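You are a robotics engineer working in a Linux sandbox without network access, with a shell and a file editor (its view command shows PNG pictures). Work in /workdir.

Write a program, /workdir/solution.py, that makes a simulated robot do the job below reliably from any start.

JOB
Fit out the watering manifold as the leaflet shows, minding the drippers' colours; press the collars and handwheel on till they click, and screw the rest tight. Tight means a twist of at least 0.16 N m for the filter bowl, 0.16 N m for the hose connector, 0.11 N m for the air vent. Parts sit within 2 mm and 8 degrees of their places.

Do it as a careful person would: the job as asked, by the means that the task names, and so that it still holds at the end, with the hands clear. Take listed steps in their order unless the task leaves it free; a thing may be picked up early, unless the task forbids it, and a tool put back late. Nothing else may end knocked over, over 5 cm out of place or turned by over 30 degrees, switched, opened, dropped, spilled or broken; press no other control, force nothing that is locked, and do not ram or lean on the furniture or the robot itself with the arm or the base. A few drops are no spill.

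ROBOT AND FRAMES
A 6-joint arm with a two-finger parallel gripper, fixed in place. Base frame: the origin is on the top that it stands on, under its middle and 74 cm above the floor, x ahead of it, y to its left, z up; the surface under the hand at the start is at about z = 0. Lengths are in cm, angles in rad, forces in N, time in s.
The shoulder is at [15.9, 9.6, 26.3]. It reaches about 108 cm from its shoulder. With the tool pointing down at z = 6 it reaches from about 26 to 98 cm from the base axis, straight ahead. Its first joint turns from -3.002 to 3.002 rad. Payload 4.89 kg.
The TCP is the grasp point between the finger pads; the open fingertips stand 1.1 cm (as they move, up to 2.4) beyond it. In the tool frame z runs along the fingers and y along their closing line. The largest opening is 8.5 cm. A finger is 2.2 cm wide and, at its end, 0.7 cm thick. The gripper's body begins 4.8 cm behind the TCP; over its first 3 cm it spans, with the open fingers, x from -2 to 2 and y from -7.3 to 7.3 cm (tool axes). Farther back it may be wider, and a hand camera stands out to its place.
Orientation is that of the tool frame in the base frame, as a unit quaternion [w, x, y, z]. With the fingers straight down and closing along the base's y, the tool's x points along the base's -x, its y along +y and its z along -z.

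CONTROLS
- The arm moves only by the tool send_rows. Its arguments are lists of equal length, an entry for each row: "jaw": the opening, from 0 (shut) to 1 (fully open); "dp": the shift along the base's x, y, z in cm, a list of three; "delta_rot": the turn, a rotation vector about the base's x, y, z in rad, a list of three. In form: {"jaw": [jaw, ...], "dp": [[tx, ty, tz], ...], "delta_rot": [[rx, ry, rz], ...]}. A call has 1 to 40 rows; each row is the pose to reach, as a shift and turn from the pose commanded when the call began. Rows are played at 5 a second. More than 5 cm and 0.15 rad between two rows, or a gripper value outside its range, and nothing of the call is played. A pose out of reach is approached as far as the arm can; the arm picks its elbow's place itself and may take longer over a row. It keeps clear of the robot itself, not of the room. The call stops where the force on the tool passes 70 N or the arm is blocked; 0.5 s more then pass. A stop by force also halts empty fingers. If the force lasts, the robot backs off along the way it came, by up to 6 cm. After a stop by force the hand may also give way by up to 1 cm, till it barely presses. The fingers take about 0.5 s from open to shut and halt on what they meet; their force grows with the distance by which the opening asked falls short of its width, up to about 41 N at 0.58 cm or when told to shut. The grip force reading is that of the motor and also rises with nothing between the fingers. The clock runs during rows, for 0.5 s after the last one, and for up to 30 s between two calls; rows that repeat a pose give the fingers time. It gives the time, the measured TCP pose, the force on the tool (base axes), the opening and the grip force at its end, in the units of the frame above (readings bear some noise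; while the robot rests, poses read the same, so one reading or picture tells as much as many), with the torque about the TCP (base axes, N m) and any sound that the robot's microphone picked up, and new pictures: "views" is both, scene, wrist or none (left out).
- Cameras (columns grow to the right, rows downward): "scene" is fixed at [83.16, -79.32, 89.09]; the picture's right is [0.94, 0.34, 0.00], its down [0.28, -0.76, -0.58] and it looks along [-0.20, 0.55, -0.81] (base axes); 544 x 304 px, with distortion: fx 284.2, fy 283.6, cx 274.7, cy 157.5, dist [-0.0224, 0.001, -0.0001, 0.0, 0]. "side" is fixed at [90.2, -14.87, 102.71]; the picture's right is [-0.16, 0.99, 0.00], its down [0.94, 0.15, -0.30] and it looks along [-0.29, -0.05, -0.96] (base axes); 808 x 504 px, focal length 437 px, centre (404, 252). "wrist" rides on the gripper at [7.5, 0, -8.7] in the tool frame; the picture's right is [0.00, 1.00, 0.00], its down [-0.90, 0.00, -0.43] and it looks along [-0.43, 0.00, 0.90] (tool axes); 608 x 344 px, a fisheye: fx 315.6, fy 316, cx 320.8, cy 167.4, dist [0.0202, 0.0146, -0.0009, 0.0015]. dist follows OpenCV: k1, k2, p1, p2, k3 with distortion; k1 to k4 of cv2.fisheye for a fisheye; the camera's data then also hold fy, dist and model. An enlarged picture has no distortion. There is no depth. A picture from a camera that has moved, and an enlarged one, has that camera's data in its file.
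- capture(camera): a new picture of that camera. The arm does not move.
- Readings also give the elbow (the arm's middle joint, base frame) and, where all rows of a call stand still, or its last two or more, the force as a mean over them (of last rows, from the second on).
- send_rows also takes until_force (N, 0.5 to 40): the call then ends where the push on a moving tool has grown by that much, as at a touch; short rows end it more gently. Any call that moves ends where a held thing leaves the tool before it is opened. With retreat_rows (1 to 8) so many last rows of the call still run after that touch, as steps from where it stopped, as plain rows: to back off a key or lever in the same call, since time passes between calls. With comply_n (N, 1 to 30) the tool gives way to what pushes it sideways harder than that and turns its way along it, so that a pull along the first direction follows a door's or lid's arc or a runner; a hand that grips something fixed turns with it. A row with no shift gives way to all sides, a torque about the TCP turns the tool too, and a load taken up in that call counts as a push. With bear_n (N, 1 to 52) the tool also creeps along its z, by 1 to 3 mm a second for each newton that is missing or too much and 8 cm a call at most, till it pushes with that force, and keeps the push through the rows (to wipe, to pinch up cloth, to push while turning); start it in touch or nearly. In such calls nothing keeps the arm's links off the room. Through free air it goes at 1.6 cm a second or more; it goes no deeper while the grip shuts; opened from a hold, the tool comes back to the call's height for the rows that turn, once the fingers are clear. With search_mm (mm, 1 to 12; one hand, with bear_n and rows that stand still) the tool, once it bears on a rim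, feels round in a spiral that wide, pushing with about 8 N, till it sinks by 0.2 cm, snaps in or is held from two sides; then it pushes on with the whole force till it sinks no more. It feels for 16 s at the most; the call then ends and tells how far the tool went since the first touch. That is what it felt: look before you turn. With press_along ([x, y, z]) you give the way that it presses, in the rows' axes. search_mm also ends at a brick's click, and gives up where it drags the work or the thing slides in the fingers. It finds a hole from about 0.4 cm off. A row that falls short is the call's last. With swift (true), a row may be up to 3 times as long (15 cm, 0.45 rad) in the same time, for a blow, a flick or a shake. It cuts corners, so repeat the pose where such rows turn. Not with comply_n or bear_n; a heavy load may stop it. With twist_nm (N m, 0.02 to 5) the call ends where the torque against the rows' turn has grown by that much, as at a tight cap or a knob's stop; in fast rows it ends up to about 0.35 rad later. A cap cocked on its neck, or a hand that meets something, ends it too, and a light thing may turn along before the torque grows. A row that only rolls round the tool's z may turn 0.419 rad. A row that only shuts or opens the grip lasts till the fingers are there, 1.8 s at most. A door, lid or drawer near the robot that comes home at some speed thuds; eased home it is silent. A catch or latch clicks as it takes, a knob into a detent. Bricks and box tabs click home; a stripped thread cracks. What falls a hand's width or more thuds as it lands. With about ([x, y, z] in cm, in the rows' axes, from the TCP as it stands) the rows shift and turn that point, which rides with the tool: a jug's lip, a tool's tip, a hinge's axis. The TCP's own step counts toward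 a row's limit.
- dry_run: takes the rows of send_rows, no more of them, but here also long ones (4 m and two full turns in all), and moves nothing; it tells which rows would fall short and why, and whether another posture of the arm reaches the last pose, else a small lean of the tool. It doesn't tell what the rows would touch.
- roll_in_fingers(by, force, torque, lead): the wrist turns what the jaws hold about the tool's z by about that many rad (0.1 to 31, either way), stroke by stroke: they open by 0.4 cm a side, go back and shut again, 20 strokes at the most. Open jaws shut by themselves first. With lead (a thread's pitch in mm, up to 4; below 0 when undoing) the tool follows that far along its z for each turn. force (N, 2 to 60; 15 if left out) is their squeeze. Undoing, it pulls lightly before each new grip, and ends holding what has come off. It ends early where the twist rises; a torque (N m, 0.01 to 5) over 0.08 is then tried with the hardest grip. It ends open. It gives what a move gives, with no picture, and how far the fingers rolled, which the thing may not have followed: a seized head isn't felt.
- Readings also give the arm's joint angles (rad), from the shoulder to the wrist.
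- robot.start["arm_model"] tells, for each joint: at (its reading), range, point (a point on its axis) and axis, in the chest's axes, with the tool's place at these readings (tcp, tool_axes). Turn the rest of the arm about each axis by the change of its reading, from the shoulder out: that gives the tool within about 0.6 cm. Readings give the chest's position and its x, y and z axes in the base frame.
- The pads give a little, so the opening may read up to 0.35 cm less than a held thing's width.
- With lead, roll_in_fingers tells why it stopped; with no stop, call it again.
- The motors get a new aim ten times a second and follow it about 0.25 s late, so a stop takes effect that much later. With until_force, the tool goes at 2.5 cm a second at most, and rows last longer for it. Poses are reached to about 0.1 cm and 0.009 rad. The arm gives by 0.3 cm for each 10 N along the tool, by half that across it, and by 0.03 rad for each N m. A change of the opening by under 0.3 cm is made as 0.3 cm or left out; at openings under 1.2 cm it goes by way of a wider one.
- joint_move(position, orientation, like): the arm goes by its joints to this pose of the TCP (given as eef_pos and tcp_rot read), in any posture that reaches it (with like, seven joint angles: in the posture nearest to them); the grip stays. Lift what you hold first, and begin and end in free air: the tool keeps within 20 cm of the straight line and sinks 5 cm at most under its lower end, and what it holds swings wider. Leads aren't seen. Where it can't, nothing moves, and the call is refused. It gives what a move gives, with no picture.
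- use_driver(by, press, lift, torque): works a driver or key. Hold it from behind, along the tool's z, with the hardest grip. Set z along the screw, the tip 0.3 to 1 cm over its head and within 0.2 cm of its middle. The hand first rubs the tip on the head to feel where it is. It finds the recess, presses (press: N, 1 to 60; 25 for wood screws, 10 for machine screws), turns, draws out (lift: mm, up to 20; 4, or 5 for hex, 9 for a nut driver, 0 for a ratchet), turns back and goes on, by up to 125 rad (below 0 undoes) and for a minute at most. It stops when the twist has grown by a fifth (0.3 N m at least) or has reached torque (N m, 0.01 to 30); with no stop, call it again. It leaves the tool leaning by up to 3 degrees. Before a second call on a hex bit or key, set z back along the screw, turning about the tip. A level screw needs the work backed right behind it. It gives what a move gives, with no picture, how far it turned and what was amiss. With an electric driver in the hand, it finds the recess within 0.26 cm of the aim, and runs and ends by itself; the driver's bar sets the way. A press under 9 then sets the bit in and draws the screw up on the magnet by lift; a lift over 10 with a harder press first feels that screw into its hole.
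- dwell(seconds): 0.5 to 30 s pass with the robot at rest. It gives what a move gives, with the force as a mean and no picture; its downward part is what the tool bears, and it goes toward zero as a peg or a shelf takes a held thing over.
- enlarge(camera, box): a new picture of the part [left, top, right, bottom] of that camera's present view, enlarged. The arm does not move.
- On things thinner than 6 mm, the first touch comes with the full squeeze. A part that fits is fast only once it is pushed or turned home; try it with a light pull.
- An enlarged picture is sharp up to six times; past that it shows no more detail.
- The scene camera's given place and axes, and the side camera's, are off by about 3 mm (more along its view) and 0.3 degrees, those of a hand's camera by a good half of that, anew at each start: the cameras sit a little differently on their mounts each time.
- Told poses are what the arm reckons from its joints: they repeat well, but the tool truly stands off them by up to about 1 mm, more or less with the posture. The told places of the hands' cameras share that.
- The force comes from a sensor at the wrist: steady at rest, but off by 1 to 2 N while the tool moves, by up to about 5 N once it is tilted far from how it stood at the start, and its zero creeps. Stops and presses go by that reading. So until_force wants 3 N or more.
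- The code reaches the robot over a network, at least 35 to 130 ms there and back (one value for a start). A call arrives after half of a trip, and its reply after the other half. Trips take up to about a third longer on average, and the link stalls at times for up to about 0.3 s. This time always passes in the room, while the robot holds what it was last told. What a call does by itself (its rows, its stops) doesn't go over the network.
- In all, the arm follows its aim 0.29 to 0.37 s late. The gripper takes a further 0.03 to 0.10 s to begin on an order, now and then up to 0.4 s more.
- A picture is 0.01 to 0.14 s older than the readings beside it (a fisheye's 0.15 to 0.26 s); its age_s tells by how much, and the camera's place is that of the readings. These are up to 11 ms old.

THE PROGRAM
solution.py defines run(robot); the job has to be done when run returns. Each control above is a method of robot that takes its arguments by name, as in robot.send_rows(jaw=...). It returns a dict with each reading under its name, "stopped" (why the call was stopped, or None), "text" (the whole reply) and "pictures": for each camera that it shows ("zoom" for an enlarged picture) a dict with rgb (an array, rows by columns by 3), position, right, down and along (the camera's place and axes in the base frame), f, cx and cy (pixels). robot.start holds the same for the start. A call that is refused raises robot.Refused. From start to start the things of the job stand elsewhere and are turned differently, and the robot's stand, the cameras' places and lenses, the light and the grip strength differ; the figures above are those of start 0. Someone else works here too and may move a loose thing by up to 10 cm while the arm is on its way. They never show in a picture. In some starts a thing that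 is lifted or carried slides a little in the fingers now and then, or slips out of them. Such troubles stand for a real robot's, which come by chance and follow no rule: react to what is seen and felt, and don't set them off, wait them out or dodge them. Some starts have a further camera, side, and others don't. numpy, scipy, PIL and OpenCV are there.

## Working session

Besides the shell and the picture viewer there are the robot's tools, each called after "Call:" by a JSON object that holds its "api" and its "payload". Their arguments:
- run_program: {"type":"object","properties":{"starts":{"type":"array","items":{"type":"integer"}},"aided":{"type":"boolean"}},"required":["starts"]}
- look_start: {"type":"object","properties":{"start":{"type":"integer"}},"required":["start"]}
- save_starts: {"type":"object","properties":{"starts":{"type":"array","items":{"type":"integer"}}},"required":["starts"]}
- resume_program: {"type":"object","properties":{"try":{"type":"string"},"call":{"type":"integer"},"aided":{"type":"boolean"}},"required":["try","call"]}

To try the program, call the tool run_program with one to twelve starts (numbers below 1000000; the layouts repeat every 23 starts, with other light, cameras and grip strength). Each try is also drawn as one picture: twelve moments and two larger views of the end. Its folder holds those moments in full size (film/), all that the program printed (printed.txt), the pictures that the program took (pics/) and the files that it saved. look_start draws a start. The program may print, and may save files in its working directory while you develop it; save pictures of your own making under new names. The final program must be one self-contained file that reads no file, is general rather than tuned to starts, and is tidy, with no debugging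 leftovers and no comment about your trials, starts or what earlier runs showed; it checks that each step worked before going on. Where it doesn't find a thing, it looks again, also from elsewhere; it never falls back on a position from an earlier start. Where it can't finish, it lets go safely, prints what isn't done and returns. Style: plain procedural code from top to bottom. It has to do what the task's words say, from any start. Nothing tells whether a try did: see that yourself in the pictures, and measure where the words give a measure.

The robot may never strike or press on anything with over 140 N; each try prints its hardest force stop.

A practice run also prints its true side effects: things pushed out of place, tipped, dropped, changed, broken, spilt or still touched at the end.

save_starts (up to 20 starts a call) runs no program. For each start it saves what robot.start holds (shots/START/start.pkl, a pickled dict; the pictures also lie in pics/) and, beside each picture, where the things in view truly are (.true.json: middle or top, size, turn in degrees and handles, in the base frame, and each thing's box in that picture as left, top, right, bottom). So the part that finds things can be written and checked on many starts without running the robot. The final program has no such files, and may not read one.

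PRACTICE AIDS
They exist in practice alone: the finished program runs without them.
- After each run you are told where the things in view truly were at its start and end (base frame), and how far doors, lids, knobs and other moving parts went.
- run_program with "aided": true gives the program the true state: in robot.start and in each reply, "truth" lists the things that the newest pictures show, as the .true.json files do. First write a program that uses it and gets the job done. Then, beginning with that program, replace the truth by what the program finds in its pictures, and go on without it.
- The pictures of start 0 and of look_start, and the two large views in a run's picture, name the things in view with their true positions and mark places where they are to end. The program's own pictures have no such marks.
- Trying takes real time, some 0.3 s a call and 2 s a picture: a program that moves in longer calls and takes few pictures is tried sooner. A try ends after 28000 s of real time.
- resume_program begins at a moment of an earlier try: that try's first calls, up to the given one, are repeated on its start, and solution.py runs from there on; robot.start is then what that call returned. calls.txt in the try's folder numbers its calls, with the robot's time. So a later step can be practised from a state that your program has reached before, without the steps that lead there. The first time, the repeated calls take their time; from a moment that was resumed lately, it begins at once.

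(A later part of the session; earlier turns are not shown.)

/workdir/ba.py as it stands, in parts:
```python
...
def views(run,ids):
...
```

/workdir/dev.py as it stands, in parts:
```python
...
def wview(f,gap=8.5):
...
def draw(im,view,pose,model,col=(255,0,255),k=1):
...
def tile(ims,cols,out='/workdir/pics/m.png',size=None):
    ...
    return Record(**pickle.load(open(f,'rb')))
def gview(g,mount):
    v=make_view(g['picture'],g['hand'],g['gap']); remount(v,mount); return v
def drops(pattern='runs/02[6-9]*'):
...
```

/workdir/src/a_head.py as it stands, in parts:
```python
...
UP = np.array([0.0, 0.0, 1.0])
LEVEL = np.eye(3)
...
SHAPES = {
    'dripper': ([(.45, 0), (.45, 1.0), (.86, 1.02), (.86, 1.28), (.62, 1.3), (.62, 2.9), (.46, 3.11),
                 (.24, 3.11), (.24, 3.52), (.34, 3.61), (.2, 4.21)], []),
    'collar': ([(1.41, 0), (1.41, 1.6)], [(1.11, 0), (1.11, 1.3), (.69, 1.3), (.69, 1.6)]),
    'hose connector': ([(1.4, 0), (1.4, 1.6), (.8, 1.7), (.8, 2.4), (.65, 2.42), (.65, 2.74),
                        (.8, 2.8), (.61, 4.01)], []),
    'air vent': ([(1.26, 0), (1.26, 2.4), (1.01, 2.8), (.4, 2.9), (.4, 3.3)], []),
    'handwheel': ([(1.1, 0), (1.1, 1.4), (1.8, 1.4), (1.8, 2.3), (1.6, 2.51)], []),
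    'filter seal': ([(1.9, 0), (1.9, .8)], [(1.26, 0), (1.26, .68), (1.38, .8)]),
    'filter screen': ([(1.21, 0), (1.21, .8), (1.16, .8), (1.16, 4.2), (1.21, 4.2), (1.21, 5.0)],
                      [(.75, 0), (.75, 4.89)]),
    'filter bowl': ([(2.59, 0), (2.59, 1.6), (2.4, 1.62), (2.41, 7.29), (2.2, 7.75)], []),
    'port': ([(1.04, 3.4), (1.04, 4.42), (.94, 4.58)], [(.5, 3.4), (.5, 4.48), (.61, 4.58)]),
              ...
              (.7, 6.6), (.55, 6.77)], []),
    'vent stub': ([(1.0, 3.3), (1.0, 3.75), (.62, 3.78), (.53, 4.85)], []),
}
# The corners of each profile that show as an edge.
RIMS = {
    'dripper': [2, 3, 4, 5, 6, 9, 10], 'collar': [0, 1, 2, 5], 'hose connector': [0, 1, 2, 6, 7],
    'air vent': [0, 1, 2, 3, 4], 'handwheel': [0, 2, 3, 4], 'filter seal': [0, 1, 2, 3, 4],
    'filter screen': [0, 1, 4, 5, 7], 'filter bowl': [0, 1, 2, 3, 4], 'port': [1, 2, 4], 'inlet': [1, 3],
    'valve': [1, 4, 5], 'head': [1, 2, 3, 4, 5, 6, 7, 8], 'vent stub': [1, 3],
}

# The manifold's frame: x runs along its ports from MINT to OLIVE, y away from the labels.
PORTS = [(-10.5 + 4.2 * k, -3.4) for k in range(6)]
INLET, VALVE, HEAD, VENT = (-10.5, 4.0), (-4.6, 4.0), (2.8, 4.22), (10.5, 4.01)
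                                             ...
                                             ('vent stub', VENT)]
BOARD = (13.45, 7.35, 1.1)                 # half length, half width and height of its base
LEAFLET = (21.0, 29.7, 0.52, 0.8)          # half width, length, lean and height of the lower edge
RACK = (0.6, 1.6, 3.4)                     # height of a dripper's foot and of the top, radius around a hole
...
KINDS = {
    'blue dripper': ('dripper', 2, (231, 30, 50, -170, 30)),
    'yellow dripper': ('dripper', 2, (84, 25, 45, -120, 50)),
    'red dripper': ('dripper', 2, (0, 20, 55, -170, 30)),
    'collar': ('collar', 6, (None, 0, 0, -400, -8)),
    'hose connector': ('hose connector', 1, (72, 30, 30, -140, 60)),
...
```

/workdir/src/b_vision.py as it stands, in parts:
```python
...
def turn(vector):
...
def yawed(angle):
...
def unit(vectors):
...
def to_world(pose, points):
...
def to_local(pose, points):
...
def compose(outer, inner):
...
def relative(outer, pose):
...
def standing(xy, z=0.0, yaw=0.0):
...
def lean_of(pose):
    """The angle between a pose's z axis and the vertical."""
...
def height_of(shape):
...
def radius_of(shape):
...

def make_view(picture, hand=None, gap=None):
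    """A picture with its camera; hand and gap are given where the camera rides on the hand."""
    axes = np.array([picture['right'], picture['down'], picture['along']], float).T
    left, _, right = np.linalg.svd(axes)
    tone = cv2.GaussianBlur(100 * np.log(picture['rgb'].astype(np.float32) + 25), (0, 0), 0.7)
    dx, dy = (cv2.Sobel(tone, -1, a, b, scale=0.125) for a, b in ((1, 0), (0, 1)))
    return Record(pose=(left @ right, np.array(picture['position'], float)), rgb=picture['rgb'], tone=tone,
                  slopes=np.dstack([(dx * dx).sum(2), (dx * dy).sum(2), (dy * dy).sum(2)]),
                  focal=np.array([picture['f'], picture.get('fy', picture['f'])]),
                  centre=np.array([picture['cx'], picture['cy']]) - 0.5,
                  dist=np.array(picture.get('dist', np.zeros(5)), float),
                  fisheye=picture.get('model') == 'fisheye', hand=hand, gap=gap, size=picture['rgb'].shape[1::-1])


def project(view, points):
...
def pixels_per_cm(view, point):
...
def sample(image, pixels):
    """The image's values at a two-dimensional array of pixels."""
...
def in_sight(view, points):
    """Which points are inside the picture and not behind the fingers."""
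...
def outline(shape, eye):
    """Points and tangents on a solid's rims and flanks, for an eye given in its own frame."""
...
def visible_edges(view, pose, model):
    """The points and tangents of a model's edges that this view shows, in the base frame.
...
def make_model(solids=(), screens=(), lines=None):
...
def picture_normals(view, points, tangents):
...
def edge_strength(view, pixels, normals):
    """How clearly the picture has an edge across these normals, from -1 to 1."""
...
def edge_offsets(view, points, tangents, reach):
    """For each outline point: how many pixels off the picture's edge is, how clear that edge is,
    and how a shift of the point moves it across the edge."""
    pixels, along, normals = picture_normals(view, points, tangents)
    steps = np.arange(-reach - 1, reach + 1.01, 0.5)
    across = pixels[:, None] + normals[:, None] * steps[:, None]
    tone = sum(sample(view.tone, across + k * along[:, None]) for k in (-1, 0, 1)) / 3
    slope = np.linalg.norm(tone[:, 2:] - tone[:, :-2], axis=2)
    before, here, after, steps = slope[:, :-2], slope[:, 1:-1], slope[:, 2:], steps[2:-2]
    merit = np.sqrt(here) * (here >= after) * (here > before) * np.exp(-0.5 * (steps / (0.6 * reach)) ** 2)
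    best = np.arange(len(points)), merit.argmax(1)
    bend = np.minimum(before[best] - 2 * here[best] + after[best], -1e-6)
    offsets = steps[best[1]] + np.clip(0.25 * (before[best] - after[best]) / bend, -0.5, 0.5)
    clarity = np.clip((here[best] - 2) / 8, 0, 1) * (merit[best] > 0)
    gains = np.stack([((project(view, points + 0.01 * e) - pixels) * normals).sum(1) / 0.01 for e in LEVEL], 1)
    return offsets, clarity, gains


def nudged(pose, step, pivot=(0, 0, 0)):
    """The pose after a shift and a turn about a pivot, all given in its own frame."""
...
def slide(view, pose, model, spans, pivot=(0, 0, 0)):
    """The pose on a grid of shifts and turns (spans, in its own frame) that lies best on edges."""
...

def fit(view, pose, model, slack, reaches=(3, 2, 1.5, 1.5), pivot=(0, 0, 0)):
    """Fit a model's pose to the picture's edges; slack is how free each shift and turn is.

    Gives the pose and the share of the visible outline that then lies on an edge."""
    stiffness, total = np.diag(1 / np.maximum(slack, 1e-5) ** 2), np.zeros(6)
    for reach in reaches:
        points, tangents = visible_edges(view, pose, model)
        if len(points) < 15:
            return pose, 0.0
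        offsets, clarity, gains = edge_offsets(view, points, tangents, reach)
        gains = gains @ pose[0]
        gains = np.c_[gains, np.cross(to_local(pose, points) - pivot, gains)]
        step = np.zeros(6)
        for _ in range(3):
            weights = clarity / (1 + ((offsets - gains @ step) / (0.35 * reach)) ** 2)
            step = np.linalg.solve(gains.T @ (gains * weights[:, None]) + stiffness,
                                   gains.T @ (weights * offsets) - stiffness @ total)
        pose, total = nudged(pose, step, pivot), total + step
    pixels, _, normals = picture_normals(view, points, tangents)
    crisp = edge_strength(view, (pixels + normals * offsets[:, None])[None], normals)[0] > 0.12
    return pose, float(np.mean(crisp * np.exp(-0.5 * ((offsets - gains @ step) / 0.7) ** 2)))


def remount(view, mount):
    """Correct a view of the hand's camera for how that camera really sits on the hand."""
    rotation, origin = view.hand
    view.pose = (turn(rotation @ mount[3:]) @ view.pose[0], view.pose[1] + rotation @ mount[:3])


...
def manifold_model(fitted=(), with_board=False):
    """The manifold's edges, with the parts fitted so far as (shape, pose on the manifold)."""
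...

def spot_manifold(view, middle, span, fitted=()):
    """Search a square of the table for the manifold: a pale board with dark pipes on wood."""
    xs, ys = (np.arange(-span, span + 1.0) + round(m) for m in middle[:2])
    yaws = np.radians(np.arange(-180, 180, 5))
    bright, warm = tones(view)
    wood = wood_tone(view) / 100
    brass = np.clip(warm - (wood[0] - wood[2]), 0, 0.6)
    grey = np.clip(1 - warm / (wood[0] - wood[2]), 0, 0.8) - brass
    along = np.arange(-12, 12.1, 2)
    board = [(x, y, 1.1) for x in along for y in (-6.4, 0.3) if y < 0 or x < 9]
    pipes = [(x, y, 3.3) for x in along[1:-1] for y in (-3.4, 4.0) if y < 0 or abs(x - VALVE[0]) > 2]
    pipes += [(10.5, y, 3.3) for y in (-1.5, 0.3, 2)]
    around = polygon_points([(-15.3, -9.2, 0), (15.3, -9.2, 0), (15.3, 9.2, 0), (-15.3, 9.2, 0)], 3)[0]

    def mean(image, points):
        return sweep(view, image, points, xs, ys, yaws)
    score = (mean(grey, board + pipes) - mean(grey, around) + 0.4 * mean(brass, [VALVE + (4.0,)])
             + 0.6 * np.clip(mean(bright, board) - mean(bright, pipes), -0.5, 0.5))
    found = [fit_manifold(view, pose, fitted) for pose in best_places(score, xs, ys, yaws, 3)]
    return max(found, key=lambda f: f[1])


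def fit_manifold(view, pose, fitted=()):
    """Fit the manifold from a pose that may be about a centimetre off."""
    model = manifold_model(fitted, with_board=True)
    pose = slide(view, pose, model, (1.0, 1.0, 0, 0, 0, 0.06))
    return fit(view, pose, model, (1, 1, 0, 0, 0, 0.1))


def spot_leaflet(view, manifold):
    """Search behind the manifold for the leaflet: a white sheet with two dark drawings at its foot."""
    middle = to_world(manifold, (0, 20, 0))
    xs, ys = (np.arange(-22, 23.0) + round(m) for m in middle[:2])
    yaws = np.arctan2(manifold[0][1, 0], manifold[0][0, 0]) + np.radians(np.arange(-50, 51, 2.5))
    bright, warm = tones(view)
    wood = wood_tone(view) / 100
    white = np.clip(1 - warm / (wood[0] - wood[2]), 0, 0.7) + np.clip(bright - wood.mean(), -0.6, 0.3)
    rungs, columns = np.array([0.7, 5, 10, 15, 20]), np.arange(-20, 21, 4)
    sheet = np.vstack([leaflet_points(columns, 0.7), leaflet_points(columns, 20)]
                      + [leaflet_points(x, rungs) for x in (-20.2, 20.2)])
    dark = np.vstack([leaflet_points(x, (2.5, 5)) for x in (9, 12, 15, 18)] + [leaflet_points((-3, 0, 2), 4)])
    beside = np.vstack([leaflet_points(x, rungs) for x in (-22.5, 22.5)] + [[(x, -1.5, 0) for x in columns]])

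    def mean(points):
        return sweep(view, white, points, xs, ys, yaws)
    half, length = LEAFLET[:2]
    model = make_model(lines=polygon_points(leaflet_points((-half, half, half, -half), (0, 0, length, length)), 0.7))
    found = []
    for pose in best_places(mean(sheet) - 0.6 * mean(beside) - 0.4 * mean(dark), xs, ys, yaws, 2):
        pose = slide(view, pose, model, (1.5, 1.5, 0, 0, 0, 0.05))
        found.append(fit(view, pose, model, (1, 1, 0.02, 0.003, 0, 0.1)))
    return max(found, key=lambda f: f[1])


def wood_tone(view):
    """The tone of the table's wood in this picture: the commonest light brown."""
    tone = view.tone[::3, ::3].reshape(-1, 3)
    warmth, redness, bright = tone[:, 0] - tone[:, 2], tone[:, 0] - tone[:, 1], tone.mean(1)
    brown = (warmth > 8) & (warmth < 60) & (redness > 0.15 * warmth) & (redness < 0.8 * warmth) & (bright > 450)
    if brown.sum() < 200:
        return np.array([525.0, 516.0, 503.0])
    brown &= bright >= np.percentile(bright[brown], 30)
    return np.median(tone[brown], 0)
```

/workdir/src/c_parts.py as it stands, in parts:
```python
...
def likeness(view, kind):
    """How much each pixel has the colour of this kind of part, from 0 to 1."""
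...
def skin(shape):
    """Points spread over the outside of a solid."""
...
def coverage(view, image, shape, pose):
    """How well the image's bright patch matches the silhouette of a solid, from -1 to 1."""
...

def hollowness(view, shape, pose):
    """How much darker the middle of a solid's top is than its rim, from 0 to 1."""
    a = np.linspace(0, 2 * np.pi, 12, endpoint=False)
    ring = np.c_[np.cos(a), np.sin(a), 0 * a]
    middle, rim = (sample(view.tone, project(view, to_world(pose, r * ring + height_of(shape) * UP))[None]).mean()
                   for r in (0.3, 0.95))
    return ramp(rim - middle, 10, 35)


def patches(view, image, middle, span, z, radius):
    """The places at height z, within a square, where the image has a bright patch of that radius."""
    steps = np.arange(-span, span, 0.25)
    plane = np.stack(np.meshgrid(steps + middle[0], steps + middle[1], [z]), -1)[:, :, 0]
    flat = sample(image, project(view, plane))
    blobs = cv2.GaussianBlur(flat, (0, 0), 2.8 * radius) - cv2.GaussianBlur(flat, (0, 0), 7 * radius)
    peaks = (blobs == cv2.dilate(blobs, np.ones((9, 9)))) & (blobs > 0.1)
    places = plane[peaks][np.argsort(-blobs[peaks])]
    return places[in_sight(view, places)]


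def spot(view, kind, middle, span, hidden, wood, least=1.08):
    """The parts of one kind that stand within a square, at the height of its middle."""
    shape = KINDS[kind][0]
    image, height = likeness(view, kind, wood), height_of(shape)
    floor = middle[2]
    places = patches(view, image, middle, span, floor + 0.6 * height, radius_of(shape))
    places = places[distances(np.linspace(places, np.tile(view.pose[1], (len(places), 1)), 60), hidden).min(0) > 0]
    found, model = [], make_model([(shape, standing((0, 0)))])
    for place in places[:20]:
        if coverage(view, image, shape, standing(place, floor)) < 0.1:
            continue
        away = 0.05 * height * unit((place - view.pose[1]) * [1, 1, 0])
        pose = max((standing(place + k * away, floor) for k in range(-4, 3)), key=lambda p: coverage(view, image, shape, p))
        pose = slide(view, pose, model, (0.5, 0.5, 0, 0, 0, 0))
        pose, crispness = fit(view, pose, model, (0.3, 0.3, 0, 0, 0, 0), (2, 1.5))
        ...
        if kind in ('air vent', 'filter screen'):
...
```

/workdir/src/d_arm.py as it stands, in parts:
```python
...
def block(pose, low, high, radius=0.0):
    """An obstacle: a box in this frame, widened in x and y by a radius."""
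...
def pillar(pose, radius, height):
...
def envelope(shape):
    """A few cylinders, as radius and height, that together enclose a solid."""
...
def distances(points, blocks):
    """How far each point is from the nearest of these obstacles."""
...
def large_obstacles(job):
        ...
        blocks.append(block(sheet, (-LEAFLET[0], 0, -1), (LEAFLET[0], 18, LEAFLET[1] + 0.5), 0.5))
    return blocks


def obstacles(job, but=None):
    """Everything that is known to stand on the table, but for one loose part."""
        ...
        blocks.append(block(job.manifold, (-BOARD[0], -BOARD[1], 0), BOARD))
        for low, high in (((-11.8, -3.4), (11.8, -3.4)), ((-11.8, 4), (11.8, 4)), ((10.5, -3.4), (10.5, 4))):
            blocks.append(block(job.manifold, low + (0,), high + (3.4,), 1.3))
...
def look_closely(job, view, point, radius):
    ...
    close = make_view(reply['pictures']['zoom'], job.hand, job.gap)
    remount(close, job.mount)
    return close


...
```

```bash
cd /workdir && cat > t19.py <<'P'
from dev import *
V=[]
for d in drops():
    for g,z in d.closes:
        if np.abs(to_local(d.job.manifold,d.target)[:2]).max()<13 and abs(to_local(d.job.manifold,d.target)[1])<6: V.append((gview(z,d.job.mount),d.job.manifold,d.name))
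print(len(V))
RIMS['pipe']=[]
for name,R,o,L in (('front',turn([0,np.pi/2,0]),(-12,-3.4),22),('rear',turn([0,np.pi/2,0]),(-11,4.0),21),('cross',turn([-np.pi/2,0,0]),(10.5,-2),4.6)):
    res=[]
    for r in np.arange(1.0,1.45,.05):
        for z in np.arange(1.9,2.8,.1):
            SHAPES['pipe']=([(r,0),(r,L)],[]); tot=[]
            for v,m,_ in V:
                P,T=outline('pipe',to_local(compose(m,(R,np.r_[o,z])),v.pose[1])) if 0 else (None,None)
                pose=compose(m,(R,np.r_[o,z])); eye=to_local(pose,v.pose[1])
                for side in(1,-1):
                    a=np.arctan2(eye[1],eye[0])+side*np.arccos(r/np.hypot(*eye[:2]))
                    P=to_world(pose,np.c_[np.full(40,r*np.cos(a)),np.full(40,r*np.sin(a)),np.linspace(0,L,40)]); ok=in_sight(v,P)
                    if ok.any():
                        px,_,n=picture_normals(v,P[ok],np.tile(pose[0][:,2],(ok.sum(),1))); tot+=list(edge_strength(v,px[None],n)[0])
            res.append((np.mean(tot),r,z))
    print(name,np.array(sorted(res)[::-1][:3]))
# orthophoto at z=2.3 from a survey/calibration view
d=next(x for x in drops() if x.name=='469/0'); m=d.job.manifold
ims=[]
for f in sorted(glob.glob('runs/026_start469/pics/*wrist.png'))[2:6]:
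    v=wview(f); remount(v,d.job.mount)
    g=np.stack(np.meshgrid(np.arange(-15,15,.05),np.arange(8,-8,-.05),[2.3]),-1)[:,:,0]
    im=sample(v.rgb,project(v,to_world(m,g)))[...,::-1].copy()
    for x in range(-14,15,2): cv2.line(im,(int((x+15)*20),155),(int((x+15)*20),165),(0,0,255),1); cv2.putText(im,str(x),(int((x+15)*20)-6,150),0,.3,(0,0,255))
    for y in range(-7,8): cv2.line(im,(20,int((8-y)*20)),(30,int((8-y)*20)),(0,0,255),1);cv2.line(im,(425,int((8-y)*20)),(430,int((8-y)*20)),(0,0,255),1); cv2.putText(im,str(y),(2,int((8-y)*20)+3),0,.3,(0,0,255))
    ims.append(im)
tile(ims,2)
P
python3 t19.py
```

```text
36
front [[0.355 1.2   2.2  ]
 [0.284 1.15  2.2  ]
 [0.277 1.15  2.1  ]]
rear [[0.272 1.2   2.2  ]
 [0.231 1.15  2.2  ]
 [0.216 1.15  2.3  ]]
cross [[0.45  1.2   2.3  ]
 [0.407 1.2   2.2  ]
 [0.393 1.15  2.3  ]]
```

View /workdir/pics/m.png

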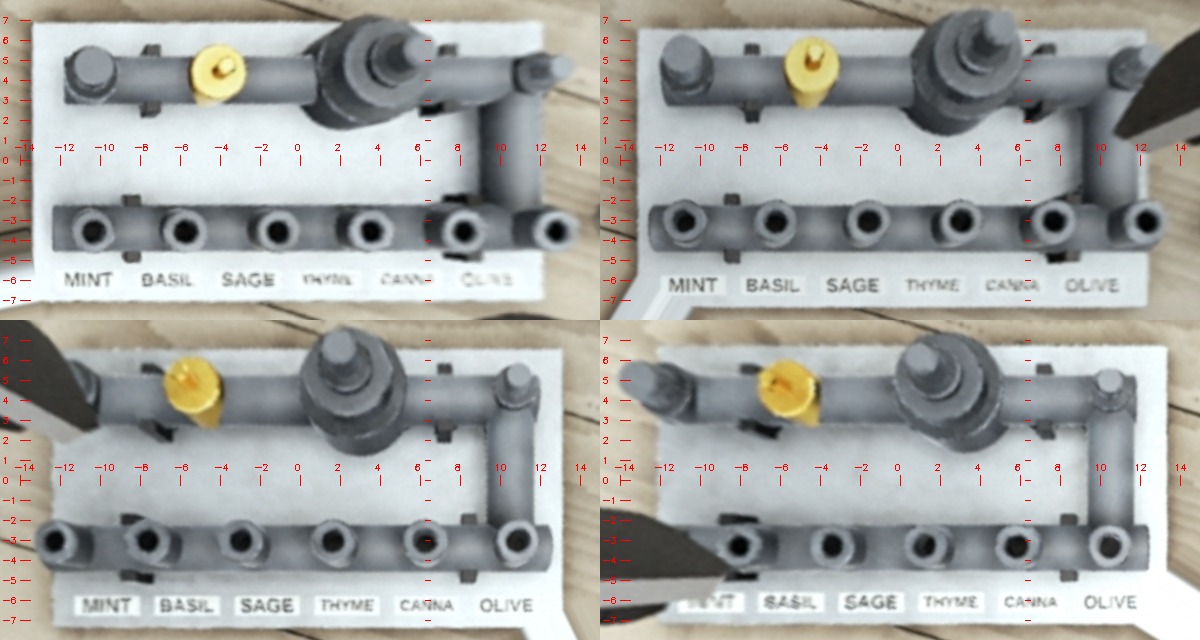

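```bash
cd /workdir && python3 - <<'P'
from dev import *
ims=[]
for d in drops():
    if d.name in('466/6','467/6','469/6','466/5'):
        for g,z in d.closes:
            im=z['picture']['rgb'][...,::-1]; im=cv2.resize(im[100:-100,100:-100],(300,300),interpolation=cv2.INTER_AREA).copy(); cv2.putText(im,d.name,(2,12),0,.45,(0,0,255),1); ims.append(im)
tile(ims,4)
P
```

```text
(no output)
```

View /workdir/pics/m.png

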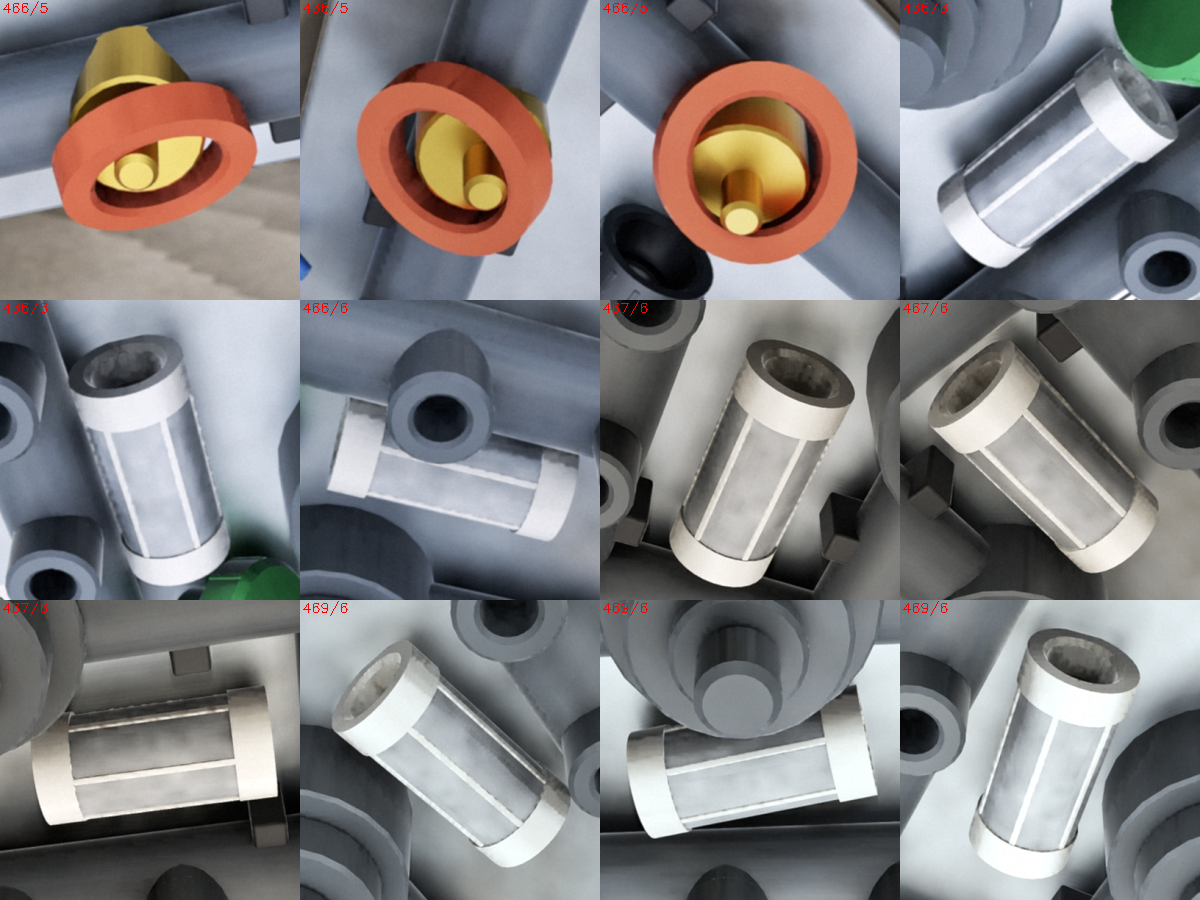

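```bash
cd /workdir && python3 - <<'P'
s=open('src/a_head.py').read()
s=s.replace("""                        (.8, 2.8), (.61, 4.01)], []),
    'air vent': ([(1.26, 0), (1.26, 2.4), (1.01, 2.8), (.4, 2.9), (.4, 3.3)], []),
    'handwheel': ([(1.1, 0), (1.1, 1.4), (1.8, 1.4), (1.8, 2.3), (1.6, 2.51)], []),
    'filter seal': ([(1.9, 0), (1.9, .8)], [(1.26, 0), (1.26, .68), (1.38, .8)]),""",
"""                        (.8, 2.8), (.61, 4.01)], [(1.0, 0), (1.0, 1.2), (0, 1.2)]),
    'air vent': ([(1.26, 0), (1.26, 2.4), (1.01, 2.8), (.4, 2.9), (.4, 3.3)], [(.7, 0), (.7, 1.2), (0, 1.2)]),
    'handwheel': ([(1.1, 0), (1.1, 1.4), (1.8, 1.4), (1.8, 2.3), (1.6, 2.51)], [(.45, 0), (.45, 1.2), (0, 1.2)]),
    'filter seal': ([(1.9, 0), (1.9, .8)], [(1.38, 0), (1.26, .12), (1.26, .68), (1.38, .8)]),""")
s=s.replace("[(.75, 0), (.75, 4.89)]),","[(.86, 0), (.75, .11), (.75, 4.89), (.86, 5.0)]),")
s=s.replace("(2.41, 7.29), (2.2, 7.75)], []),","(2.41, 7.29), (2.2, 7.75)], [(2.1, 0), (2.1, 7), (0, 7)]),")
s=s.replace("""(.62, 3.78), (.53, 4.85)], []),
""","""(.62, 3.78), (.53, 4.85)], []),
    'pipe': ([(1.2, 0), (1.2, 8.3)], []),
""")
a=s.index("RIMS = {"); b=s.index("# The manifold's frame")
s=s[:a]+'''RIMS = {
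    'dripper': [0, 2, 3, 4, 5, 6, 9, 10], 'collar': [0, 1, 2, 4, 5], 'hose connector': [0, 1, 2, 6, 7, 8],
    'air vent': [0, 1, 2, 3, 4, 5], 'handwheel': [0, 2, 3, 4, 5], 'filter seal': [0, 1, 3, 4, 5],
    'filter screen': [0, 1, 4, 5, 7, 8], 'filter bowl': [0, 1, 2, 3, 4, 5], 'port': [1, 2, 4], 'inlet': [1, 3],
    'valve': [1, 4, 5], 'head': [1, 2, 3, 4, 5, 6, 7, 8], 'vent stub': [1, 3],
}
REVERSIBLE = ('filter seal', 'filter screen')

'''+s[b:]
s=s.replace("BOARD = (13.45","""PIPES = [((-12.45 + 8.3 * k, -3.4), 0) for k in range(3)] + [((x, 4), 0) for x in (-11.7, -4, 3.4)] + [((10.5, -3.8), 1)]
CLIPS = [(-8.4, -3.4), (8.4, -3.4), (-7.35, 4), (7.35, 4)]
BOARD = (13.45""")
s=s.replace("(.46, 3.11),\n                 (.24, 3.11)","(.46, 3.11),\n                 (.24, 3.11)")
open('src/a_head.py','w').write(s)

s=open('src/b_vision.py').read()
a=s.index("def fit(view"); b=s.index("def remount")
s=s[:a]+'''def fit(views, pose, model, slack, reaches=(3, 2, 1.5, 1.5), pivot=(0, 0, 0)):
    """Fit a model's pose to the edges of some views; slack is how free each shift and turn is.

    Gives the pose and the share of the visible outline that then lies on an edge."""
    stiffness, total = np.diag(1 / np.maximum(slack, 1e-5) ** 2), np.zeros(6)
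    for reach in reaches:
        edges = [(view,) + visible_edges(view, pose, model) for view in views]
        edges = [edge + edge_offsets(*edge, reach) for edge in edges if len(edge[1]) >= 15]
        if not edges:
            return pose, 0.0
        points, _, offsets, clarity, gains, crisp = (np.concatenate(column) for column in list(zip(*edges))[1:])
        gains = gains @ pose[0]
        gains = np.c_[gains, np.cross(to_local(pose, points) - pivot, gains)]
        step = np.zeros(6)
        for _ in range(3):
            weights = clarity / (1 + ((offsets - gains @ step) / (0.35 * reach)) ** 2)
            step = np.linalg.solve(gains.T @ (gains * weights[:, None]) + stiffness,
                                   gains.T @ (weights * offsets) - stiffness @ total)
        pose, total = nudged(pose, step, pivot), total + step
    return pose, float(np.mean(crisp * np.exp(-0.5 * ((offsets - gains @ step) / 0.7) ** 2)))


'''+s[b:]
s=s.replace("""    and how a shift of the point moves it across the edge.\"\"\"""","""    how a shift of the point moves it across the edge, and whether that edge runs the right way.\"\"\"""")
s=s.replace("    return offsets, clarity, gains\n","    crisp = edge_strength(view, (pixels + normals * offsets[:, None])[None], normals)[0] > 0.12\n    return offsets, clarity, gains, crisp\n")
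s=s.replace("offsets, clarity, gains = edge_offsets(view, points, tangents, reach)\n            rows","offsets, clarity, gains, _ = edge_offsets(view, points, tangents, reach)\n            rows")
s=s.replace("return fit(view, pose, model, (1, 1, 0, 0, 0, 0.1))","return fit([view], pose, model, (1, 1, 0, 0, 0, 0.1))").replace("found.append(fit(view, pose","found.append(fit([view], pose")
# wood tone kept with the view
a=s.index("\n\ndef wood_tone"); s=s[:a]
s=s.replace("def make_view(",'''def wood_tone(tone):
    """The tone of the table's wood in a picture: the commonest light brown."""
    tone = tone[::3, ::3].reshape(-1, 3)
    warmth, redness, bright = tone[:, 0] - tone[:, 2], tone[:, 0] - tone[:, 1], tone.mean(1)
    brown = (warmth > 5) & (warmth < 60) & (redness > 0.15 * warmth) & (redness < 0.8 * warmth) & (bright > 450)
    if brown.sum() < 200:
        return np.float32([525, 516, 503])
    brown &= bright >= np.percentile(bright[brown], 30)
    return np.median(tone[brown], 0)


def make_view(''')
s=s.replace("rgb=picture['rgb'], tone=tone,\n","rgb=picture['rgb'], tone=tone, wood=wood_tone(tone),\n").replace("wood = wood_tone(view) / 100","wood = view.wood / 100")
s=s.replace('''def spot_manifold(''','''def manifold_solids(job):
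    """The manifold's pipes and fittings and the parts fitted so far, in the base frame."""
    pipes = [('pipe', (yawed(turned * np.pi / 2) @ turn([0, np.pi / 2, 0]), np.r_[at, 2.2])) for at, turned in PIPES]
    return [(shape, compose(job.manifold, pose)) for shape, pose in pipes + manifold_model(job.fitted).solids]


def spot_manifold(''')
open('src/b_vision.py','w').write(s)

s=open('src/d_arm.py').read()
a=s.index("        for low, high in (((-11.8"); b=s.index("    return blocks\n\n\ndef clearance")
s=s[:a]+'''        blocks += [block(job.manifold, (x - 0.4, y - 1.7, 0), (x + 0.4, y + 1.7, 2.4)) for x, y in CLIPS]
        blocks += [pillar(pose, *step) for shape, pose in manifold_solids(job) for step in envelope(shape)]
'''+s[b:]
s=s.replace("    remount(close, job.mount)\n","    remount(close, job.mount)\n    close.wood = view.wood\n")
open('src/d_arm.py','w').write(s)

s=open('src/c_parts.py').read()
a=s.index("def hollowness"); b=s.index("def patches"); s=s[:a]+s[b:]
a=s.index("def spot(view")
s=s[:a]+'''def middle_of(shape, pose):
    return to_world(pose, height_of(shape) / 2 * UP)


def size_of(shape):
    """The diameter of the ball round a solid."""
    return 2 * np.linalg.norm(np.array(SHAPES[shape][0]) - [0, height_of(shape) / 2], axis=1).max()


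def pointing(shape, middle, axis):
    """The pose of a solid with this middle and this axis."""
    across = np.cross(axis, LEVEL[np.argmin(np.abs(axis))])
    return np.c_[unit(across), np.cross(axis, unit(across)), axis], middle - height_of(shape) / 2 * axis


def part_model(shape, pose, screens=()):
    """The model of one part near this pose, which solids in the base frame may hide."""
    return make_model([(shape, standing((0, 0)))], [(other, relative(pose, place)) for other, place in screens])


def colour_patches(view, kind, middle, span, z, hidden):
    """The places at height z, within a square and not hidden, that have the colour of this kind of part."""
    places = patches(view, likeness(view, kind), middle, span, z, radius_of(KINDS[kind][0]))
    return places[distances(np.linspace(places, np.tile(view.pose[1], (len(places), 1)), 60), hidden).min(0) > 0]


def spot(view, kind, middle, span, hidden):
    """What looks like parts of one kind that stand upright within a square: drippers in their rack,
    the others on the table."""
    shape = KINDS[kind][0]
    image, height, floor = likeness(view, kind), height_of(shape), RACK[0] * (shape == 'dripper')
    found, model = [], part_model(shape, None)
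    for place in colour_patches(view, kind, middle, span, floor + 0.6 * height, hidden)[:20]:
        if coverage(view, image, shape, standing(place, floor)) < 0.05:
            continue
        away = 0.05 * height * unit((place - view.pose[1]) * [1, 1, 0])
        pose = max((standing(place + k * away, floor) for k in range(-4, 3)), key=lambda p: coverage(view, image, shape, p))
        pose = slide(view, pose, model, (0.6, 0.6, 0, 0, 0, 0))
        pose, quality = fit([view], pose, model, (0.3, 0.3, 0, 0, 0, 0), (3, 2, 1.5))
        found.append(Record(kind=kind, shape=shape, pose=pose, merit=quality + 0.3 * coverage(view, image, shape, pose)))
    return found


def evidence(view, kind, shrink):
    """Nine shrunk pictures: how clearly an edge runs near each pixel in each of eight directions, and
    how much the pixel has a part's colour; each against its surroundings."""
    pixels = np.dstack(np.meshgrid(*(np.arange(size) for size in view.size)))
    near = np.ones((int(2.5 * shrink) | 1,) * 2)
    layers = [cv2.dilate(edge_strength(view, pixels, np.array([[np.cos(a), np.sin(a)]])).astype(np.float32), near)
              for a in np.arange(8) * np.pi / 8] + [likeness(view, kind)]
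    layers = [cv2.resize(layer, None, fx=1 / shrink, fy=1 / shrink, interpolation=cv2.INTER_AREA) for layer in layers]
    return np.array([layer - cv2.blur(layer, (width, width)) for layer, width in zip(layers, [13] * 8 + [81])])


def rough_poses(views, kind, point, blocks):
    """The poses near a point, in any attitude, in which a part best matches several close views.

    For each direction of its axis, its outline is laid over each view at all shifts. The shifts
    that belong to one place of its middle are then added up; that place has to be near some support."""
    shape = KINDS[kind][0]
    size, model = size_of(shape), part_model(shape, None)
    across = np.arange(-3, 3.01, size / 30)
    middles = np.stack(np.meshgrid(point[0] + across, point[1] + across, np.arange(0.4, 7.5, size / 30)), -1).reshape(-1, 3)
    room = np.minimum(distances(middles, blocks), middles[:, 2])
    middles = middles[(room > 0.25) & (room < size / 2 + 0.3)]
    turn_by, rise_by = np.arange(400) * 2.39996, np.linspace(-1, 1, 400)
    axes = np.c_[np.cos(turn_by), np.sin(turn_by), 0 * turn_by] * np.sqrt(1 - rise_by ** 2)[:, None] + rise_by[:, None] * UP
    axes = axes[200:] if shape in REVERSIBLE else axes
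    scores = np.zeros((len(axes), len(middles)), np.float32)
    for view in views:
        nominal = np.r_[point[:2], 2.0]
        shrink = pixels_per_cm(view, nominal) * size / 40
        layers = np.pad(evidence(view, kind, shrink), ((0, 0), (40, 40), (40, 40)))
        cells = np.clip(np.rint((project(view, middles) + 0.5) / shrink - 0.5).astype(int), 0, layers.shape[1] - 81)
        low, extent = cells.min(0), np.ptp(cells, axis=0) + 1
        windows = np.lib.stride_tricks.sliding_window_view(layers, extent[::-1], (1, 2))
        zoom = np.rint(14 * to_local(view.pose, nominal)[2] / to_local(view.pose, middles)[:, 2]).astype(int)
        zooms, zoom = np.unique(zoom, return_inverse=True)
        bare = Record(**{**vars(view), 'hand': None, 'size': (3000, 3000)})
        for axis, score in zip(axes, scores):
            pose = pointing(shape, nominal, axis)
            points, tangents = visible_edges(bare, pose, model)
            keep = np.linspace(0, len(points) - 1, 60).astype(int)
            pixels, _, normals = picture_normals(view, points[keep], tangents[keep])
            pixels = np.vstack([pixels, project(view, to_world(pose, 0.85 * skin(shape)[::7] + 0.075 * height_of(shape) * UP))])
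            layer = np.r_[np.rint(np.arctan2(normals[:, 1], normals[:, 0]) * 8 / np.pi).astype(int) % 8, [8] * (len(pixels) - 60)]
            x, y = (np.rint((pixels - project(view, nominal)) / shrink * zooms[:, None, None] / 14).astype(int) + 40 + low).T
            score += windows[layer[:, None], y, x].mean(0)[zoom, cells[:, 1] - low[1], cells[:, 0] - low[0]]
    best, found = scores.argmax(1), []
    for k in np.argsort(-scores.max(1)):
        if all(axes[k] @ axis < 0.9 or np.linalg.norm(middles[best[k]] - middle) > 0.8 for middle, axis in found):
            found.append((middles[best[k]], axes[k]))
    return [pointing(shape, middle, axis) for middle, axis in found[:6]]


def refine(views, kind, pose, screens):
    """Fit a part's pose freely to several close views, from a pose that may be some millimetres off."""
    shape = KINDS[kind][0]
    model, middle = part_model(shape, pose, screens), height_of(shape) / 2 * UP
    for reaches in ((9, 7, 5, 4), (4, 3, 2, 2)):
        pose, quality = fit(views, pose, model, (0.3, 0.3, 0.3, 0.2, 0.2, 0), reaches, middle)
    merit = quality + 0.3 * np.mean([coverage(view, likeness(view, kind), shape, pose) for view in views])
    if shape in REVERSIBLE and pose[0][2, 2] < 0:
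        pose = pointing(shape, middle_of(shape, pose), -pose[0][:, 2])
    return Record(kind=kind, shape=shape, pose=pose, merit=merit)
'''
open('src/c_parts.py','w').write(s)
P
sed -i 's/def gview(g,mount):/def gview(g,mount,wide=None):/; s/remount(v,mount); return v/remount(v,mount); v.wood=v.wood if wide is None else wood_tone(make_view(wide["picture"]).tone); return v/' dev.py
cat > t20.py <<'P'
from dev import *
ims=[]
only=sys.argv[1:]
for d in drops():
    if only and not any(o in d.name+d.kind for o in only): continue
    if d.kind=='air vent' and not d.truth: continue
    t0=time.time()
    V=[gview(z,d.job.mount,g) for g,z in d.closes]
    shape=KINDS[d.kind][0]
    d.job.loose=[p for p in d.job.loose if p.kind!='x']
    point=d.target+np.random.default_rng(1).uniform(-1.5,1.5,3)
    R=rough_poses(V,d.kind,point,obstacles(d.job)); t1=time.time()
    screens=[(s,p) for s,p in manifold_solids(d.job) if np.linalg.norm(middle_of(s,p)-point)<10]
    F=[refine(V,d.kind,p,screens) for p in R]
    b=max(F,key=lambda f:f.merit)
    flip=refine(V,d.kind,pointing(shape,middle_of(shape,b.pose),-b.pose[0][:,2]),screens)
    print(d.name,d.kind,[round(f.merit,2) for f in F],'flip',round(flip.merit,2),'err',middle_of(shape,b.pose)-d.target,'lean',round(np.degrees(lean_of(b.pose))),[t['tilt'] for t in d.truth][:1],'%.1f %.1f'%(t1-t0,time.time()-t1))
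    im=V[0].rgb[...,::-1].copy(); draw(im,V[0],b.pose,part_model(shape,b.pose,screens))
    for p in project(V[0],visible_edges(V[0],b.pose,part_model(shape,b.pose,screens))[0]): cv2.circle(im,tuple(int(x) for x in p),3,(255,0,255),-1)
    im=cv2.resize(im[90:-90,90:-90],(170,170),interpolation=cv2.INTER_AREA); cv2.putText(im,d.name,(2,12),0,.45,(0,0,255),1); ims.append(im)
tile(ims,7)
P
python3 t20.py
```

```text
466/0 blue dripper [np.float64(0.66), np.float64(0.4), np.float64(0.36), np.float64(0.39), np.float64(0.33), np.float64(0.36)] flip 0.42 err [ 0.037 -0.002  0.069] lean 65 [65] 4.5 0.8
466/1 collar [np.float64(0.61), np.float64(0.53), np.float64(0.28), np.float64(0.3), np.float64(0.26), np.float64(0.31)] flip 0.53 err [0.014 0.011 0.073] lean 90 [90] 6.8 0.7
466/2 hose connector [np.float64(0.86), np.float64(0.43), np.float64(0.34), np.float64(0.33), np.float64(0.34), np.float64(0.37)] flip 0.27 err [-0.527  0.644  0.043] lean 109 [] 3.0 0.7
466/4 handwheel [np.float64(0.69), np.float64(0.4), np.float64(0.44), np.float64(0.42), np.float64(0.4), np.float64(0.38)] flip 0.34 err [ 0.058 -0.159  1.36 ] lean 62 [] 3.8 0.7
466/5 filter seal [np.float64(0.43), np.float64(0.37), np.float64(0.31), np.float64(0.27), np.float64(0.28), np.float64(0.25)] flip 0.64 err [-0.094  0.062  0.332] lean 26 [30] 2.1 0.7
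466/6 filter screen [np.float64(0.54), np.float64(0.28), np.float64(0.22), np.float64(0.19), np.float64(0.19), np.float64(0.21)] flip 0.54 err [ 0.041 -0.008  0.137] lean 90 [90] 2.0 0.8
466/8 collar [np.float64(0.48), np.float64(0.43), np.float64(0.2), np.float64(0.22), np.float64(0.21), np.float64(0.21)] flip 0.44 err [0.022 0.067 0.061] lean 180 [180] 7.0 0.7
466/9 yellow dripper [np.float64(0.7), np.float64(0.34), np.float64(0.44), np.float64(0.33), np.float64(0.27), np.float64(0.35)] flip 0.41 err [ 0.055 -0.018  0.076] lean 97 [97] 3.7 0.7
466/10 collar [np.float64(0.79), np.float64(0.64), np.float64(0.34), np.float64(0.36), np.float64(0.33), np.float64(0.32)] flip 0.69 err [0.025 0.014 0.082] lean 90 [90] 5.9 0.5
466/11 red dripper [np.float64(0.48), np.float64(0.32), np.float64(0.37), np.float64(0.34), np.float64(0.32), np.float64(0.34)] flip 0.39 err [0.084 0.012 0.085] lean 98 [97] 4.9 0.8
467/0 blue dripper [np.float64(0.45), np.float64(0.44), np.float64(0.37), np.float64(0.36), np.float64(0.32), np.float64(0.31)] flip 0.39 err [ 0.066 -0.004  0.011] lean 108 [97] 5.0 0.8
467/1 collar [np.float64(0.6), np.float64(0.51), np.float64(0.25), np.float64(0.26), np.float64(0.28), np.float64(0.28)] flip 0.51 err [ 0.046  0.049 -0.011] lean 90 [90] 4.3 0.5
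467/2 hose connector [np.float64(0.84), np.float64(0.37), np.float64(0.43), np.float64(0.39), np.float64(0.36), np.float64(0.34)] flip 0.24 err [ 0.838 -0.036 -0.018] lean 109 [] 2.8 0.6
467/6 filter screen [np.float64(0.54), np.float64(0.29), np.float64(0.16), np.float64(0.2), np.float64(0.19), np.float64(0.21)] flip 0.54 err [0.139 0.001 0.089] lean 90 [90] 1.8 0.7
467/8 collar [np.float64(0.46), np.float64(0.56), np.float64(0.25), np.float64(0.29), np.float64(0.27), np.float64(0.27)] flip 0.68 err [ 0.162 -0.076  0.026] lean 90 [90] 3.8 0.5
467/9 yellow dripper [np.float64(0.59), np.float64(0.41), np.float64(0.33), np.float64(0.41), np.float64(0.32), np.float64(0.32)] flip 0.42 err [ 0.081 -0.     0.035] lean 96 [97] 3.3 0.6
467/10 collar [np.float64(0.5), np.float64(0.33), np.float64(0.3), np.float64(0.28), np.float64(0.25), np.float64(0.23)] flip 0.35 err [ 0.181 -0.055  0.033] lean 2 [0] 4.1 0.5
467/11 red dripper [np.float64(0.51), np.float64(0.39), np.float64(0.4), np.float64(0.33), np.float64(0.32), np.float64(0.35)] flip 0.42 err [ 0.153 -0.063  0.045] lean 101 [97] 4.4 0.7
469/0 blue dripper [np.float64(0.67), np.float64(0.39), np.float64(0.35), np.float64(0.3), np.float64(0.34), np.float64(0.31)] flip 0.44 err [-0.02  -0.049  0.026] lean 97 [97] 3.9 0.7
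469/1 collar [np.float64(0.41), np.float64(0.43), np.float64(0.31), np.float64(0.3), np.float64(0.34), np.float64(0.3)] flip 0.68 err [ 0.056 -0.054  0.053] lean 91 [90] 2.9 0.4
469/2 hose connector [np.float64(0.82), np.float64(0.42), np.float64(0.38), np.float64(0.42), np.float64(0.43), np.float64(0.38)] flip 0.29 err [-1.051  0.079 -0.032] lean 109 [] 3.1 0.7
469/4 handwheel [np.float64(0.83), np.float64(0.44), np.float64(0.45), np.float64(0.44), np.float64(0.45), np.float64(0.37)] flip 0.27 err [0.07  0.157 0.018] lean 180 [] 3.7 0.7
469/5 filter seal [np.float64(0.93), np.float64(0.44), np.float64(0.41), np.float64(0.39), np.float64(0.3), np.float64(0.32)] flip 0.98 err [ 0.032 -0.002  0.047] lean 30 [29] 2.6 0.7
469/6 filter screen [np.float64(0.62), np.float64(0.49), np.float64(0.14), np.float64(0.13), np.float64(0.1), np.float64(0.14)] flip 0.62 err [-0.023 -0.051  0.011] lean 90 [90] 1.5 0.8
469/8 collar [np.float64(0.64), np.float64(0.3), np.float64(0.46), np.float64(0.34), np.float64(0.28), np.float64(0.32)] flip 0.47 err [ 0.018 -0.006 -0.002] lean 0 [0] 5.1 0.6
469/9 yellow dripper [np.float64(0.67), np.float64(0.39), np.float64(0.33), np.float64(0.32), np.float64(0.27), np.float64(0.3)] flip 0.4 err [ 0.041 -0.063  0.028] lean 98 [97] 5.1 0.8
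469/10 collar [np.float64(0.62), np.float64(0.39), np.float64(0.3), np.float64(0.32), np.float64(0.32), np.float64(0.35)] flip 0.55 err [ 0.112 -0.694  0.13 ] lean 90 [] 4.5 0.5
469/11 red dripper [np.float64(0.72), np.float64(0.44), np.float64(0.38), np.float64(0.39), np.float64(0.33), np.float64(0.3)] flip 0.44 err [-0.123  0.169 -0.511] lean 97 [] 3.2 0.6
```

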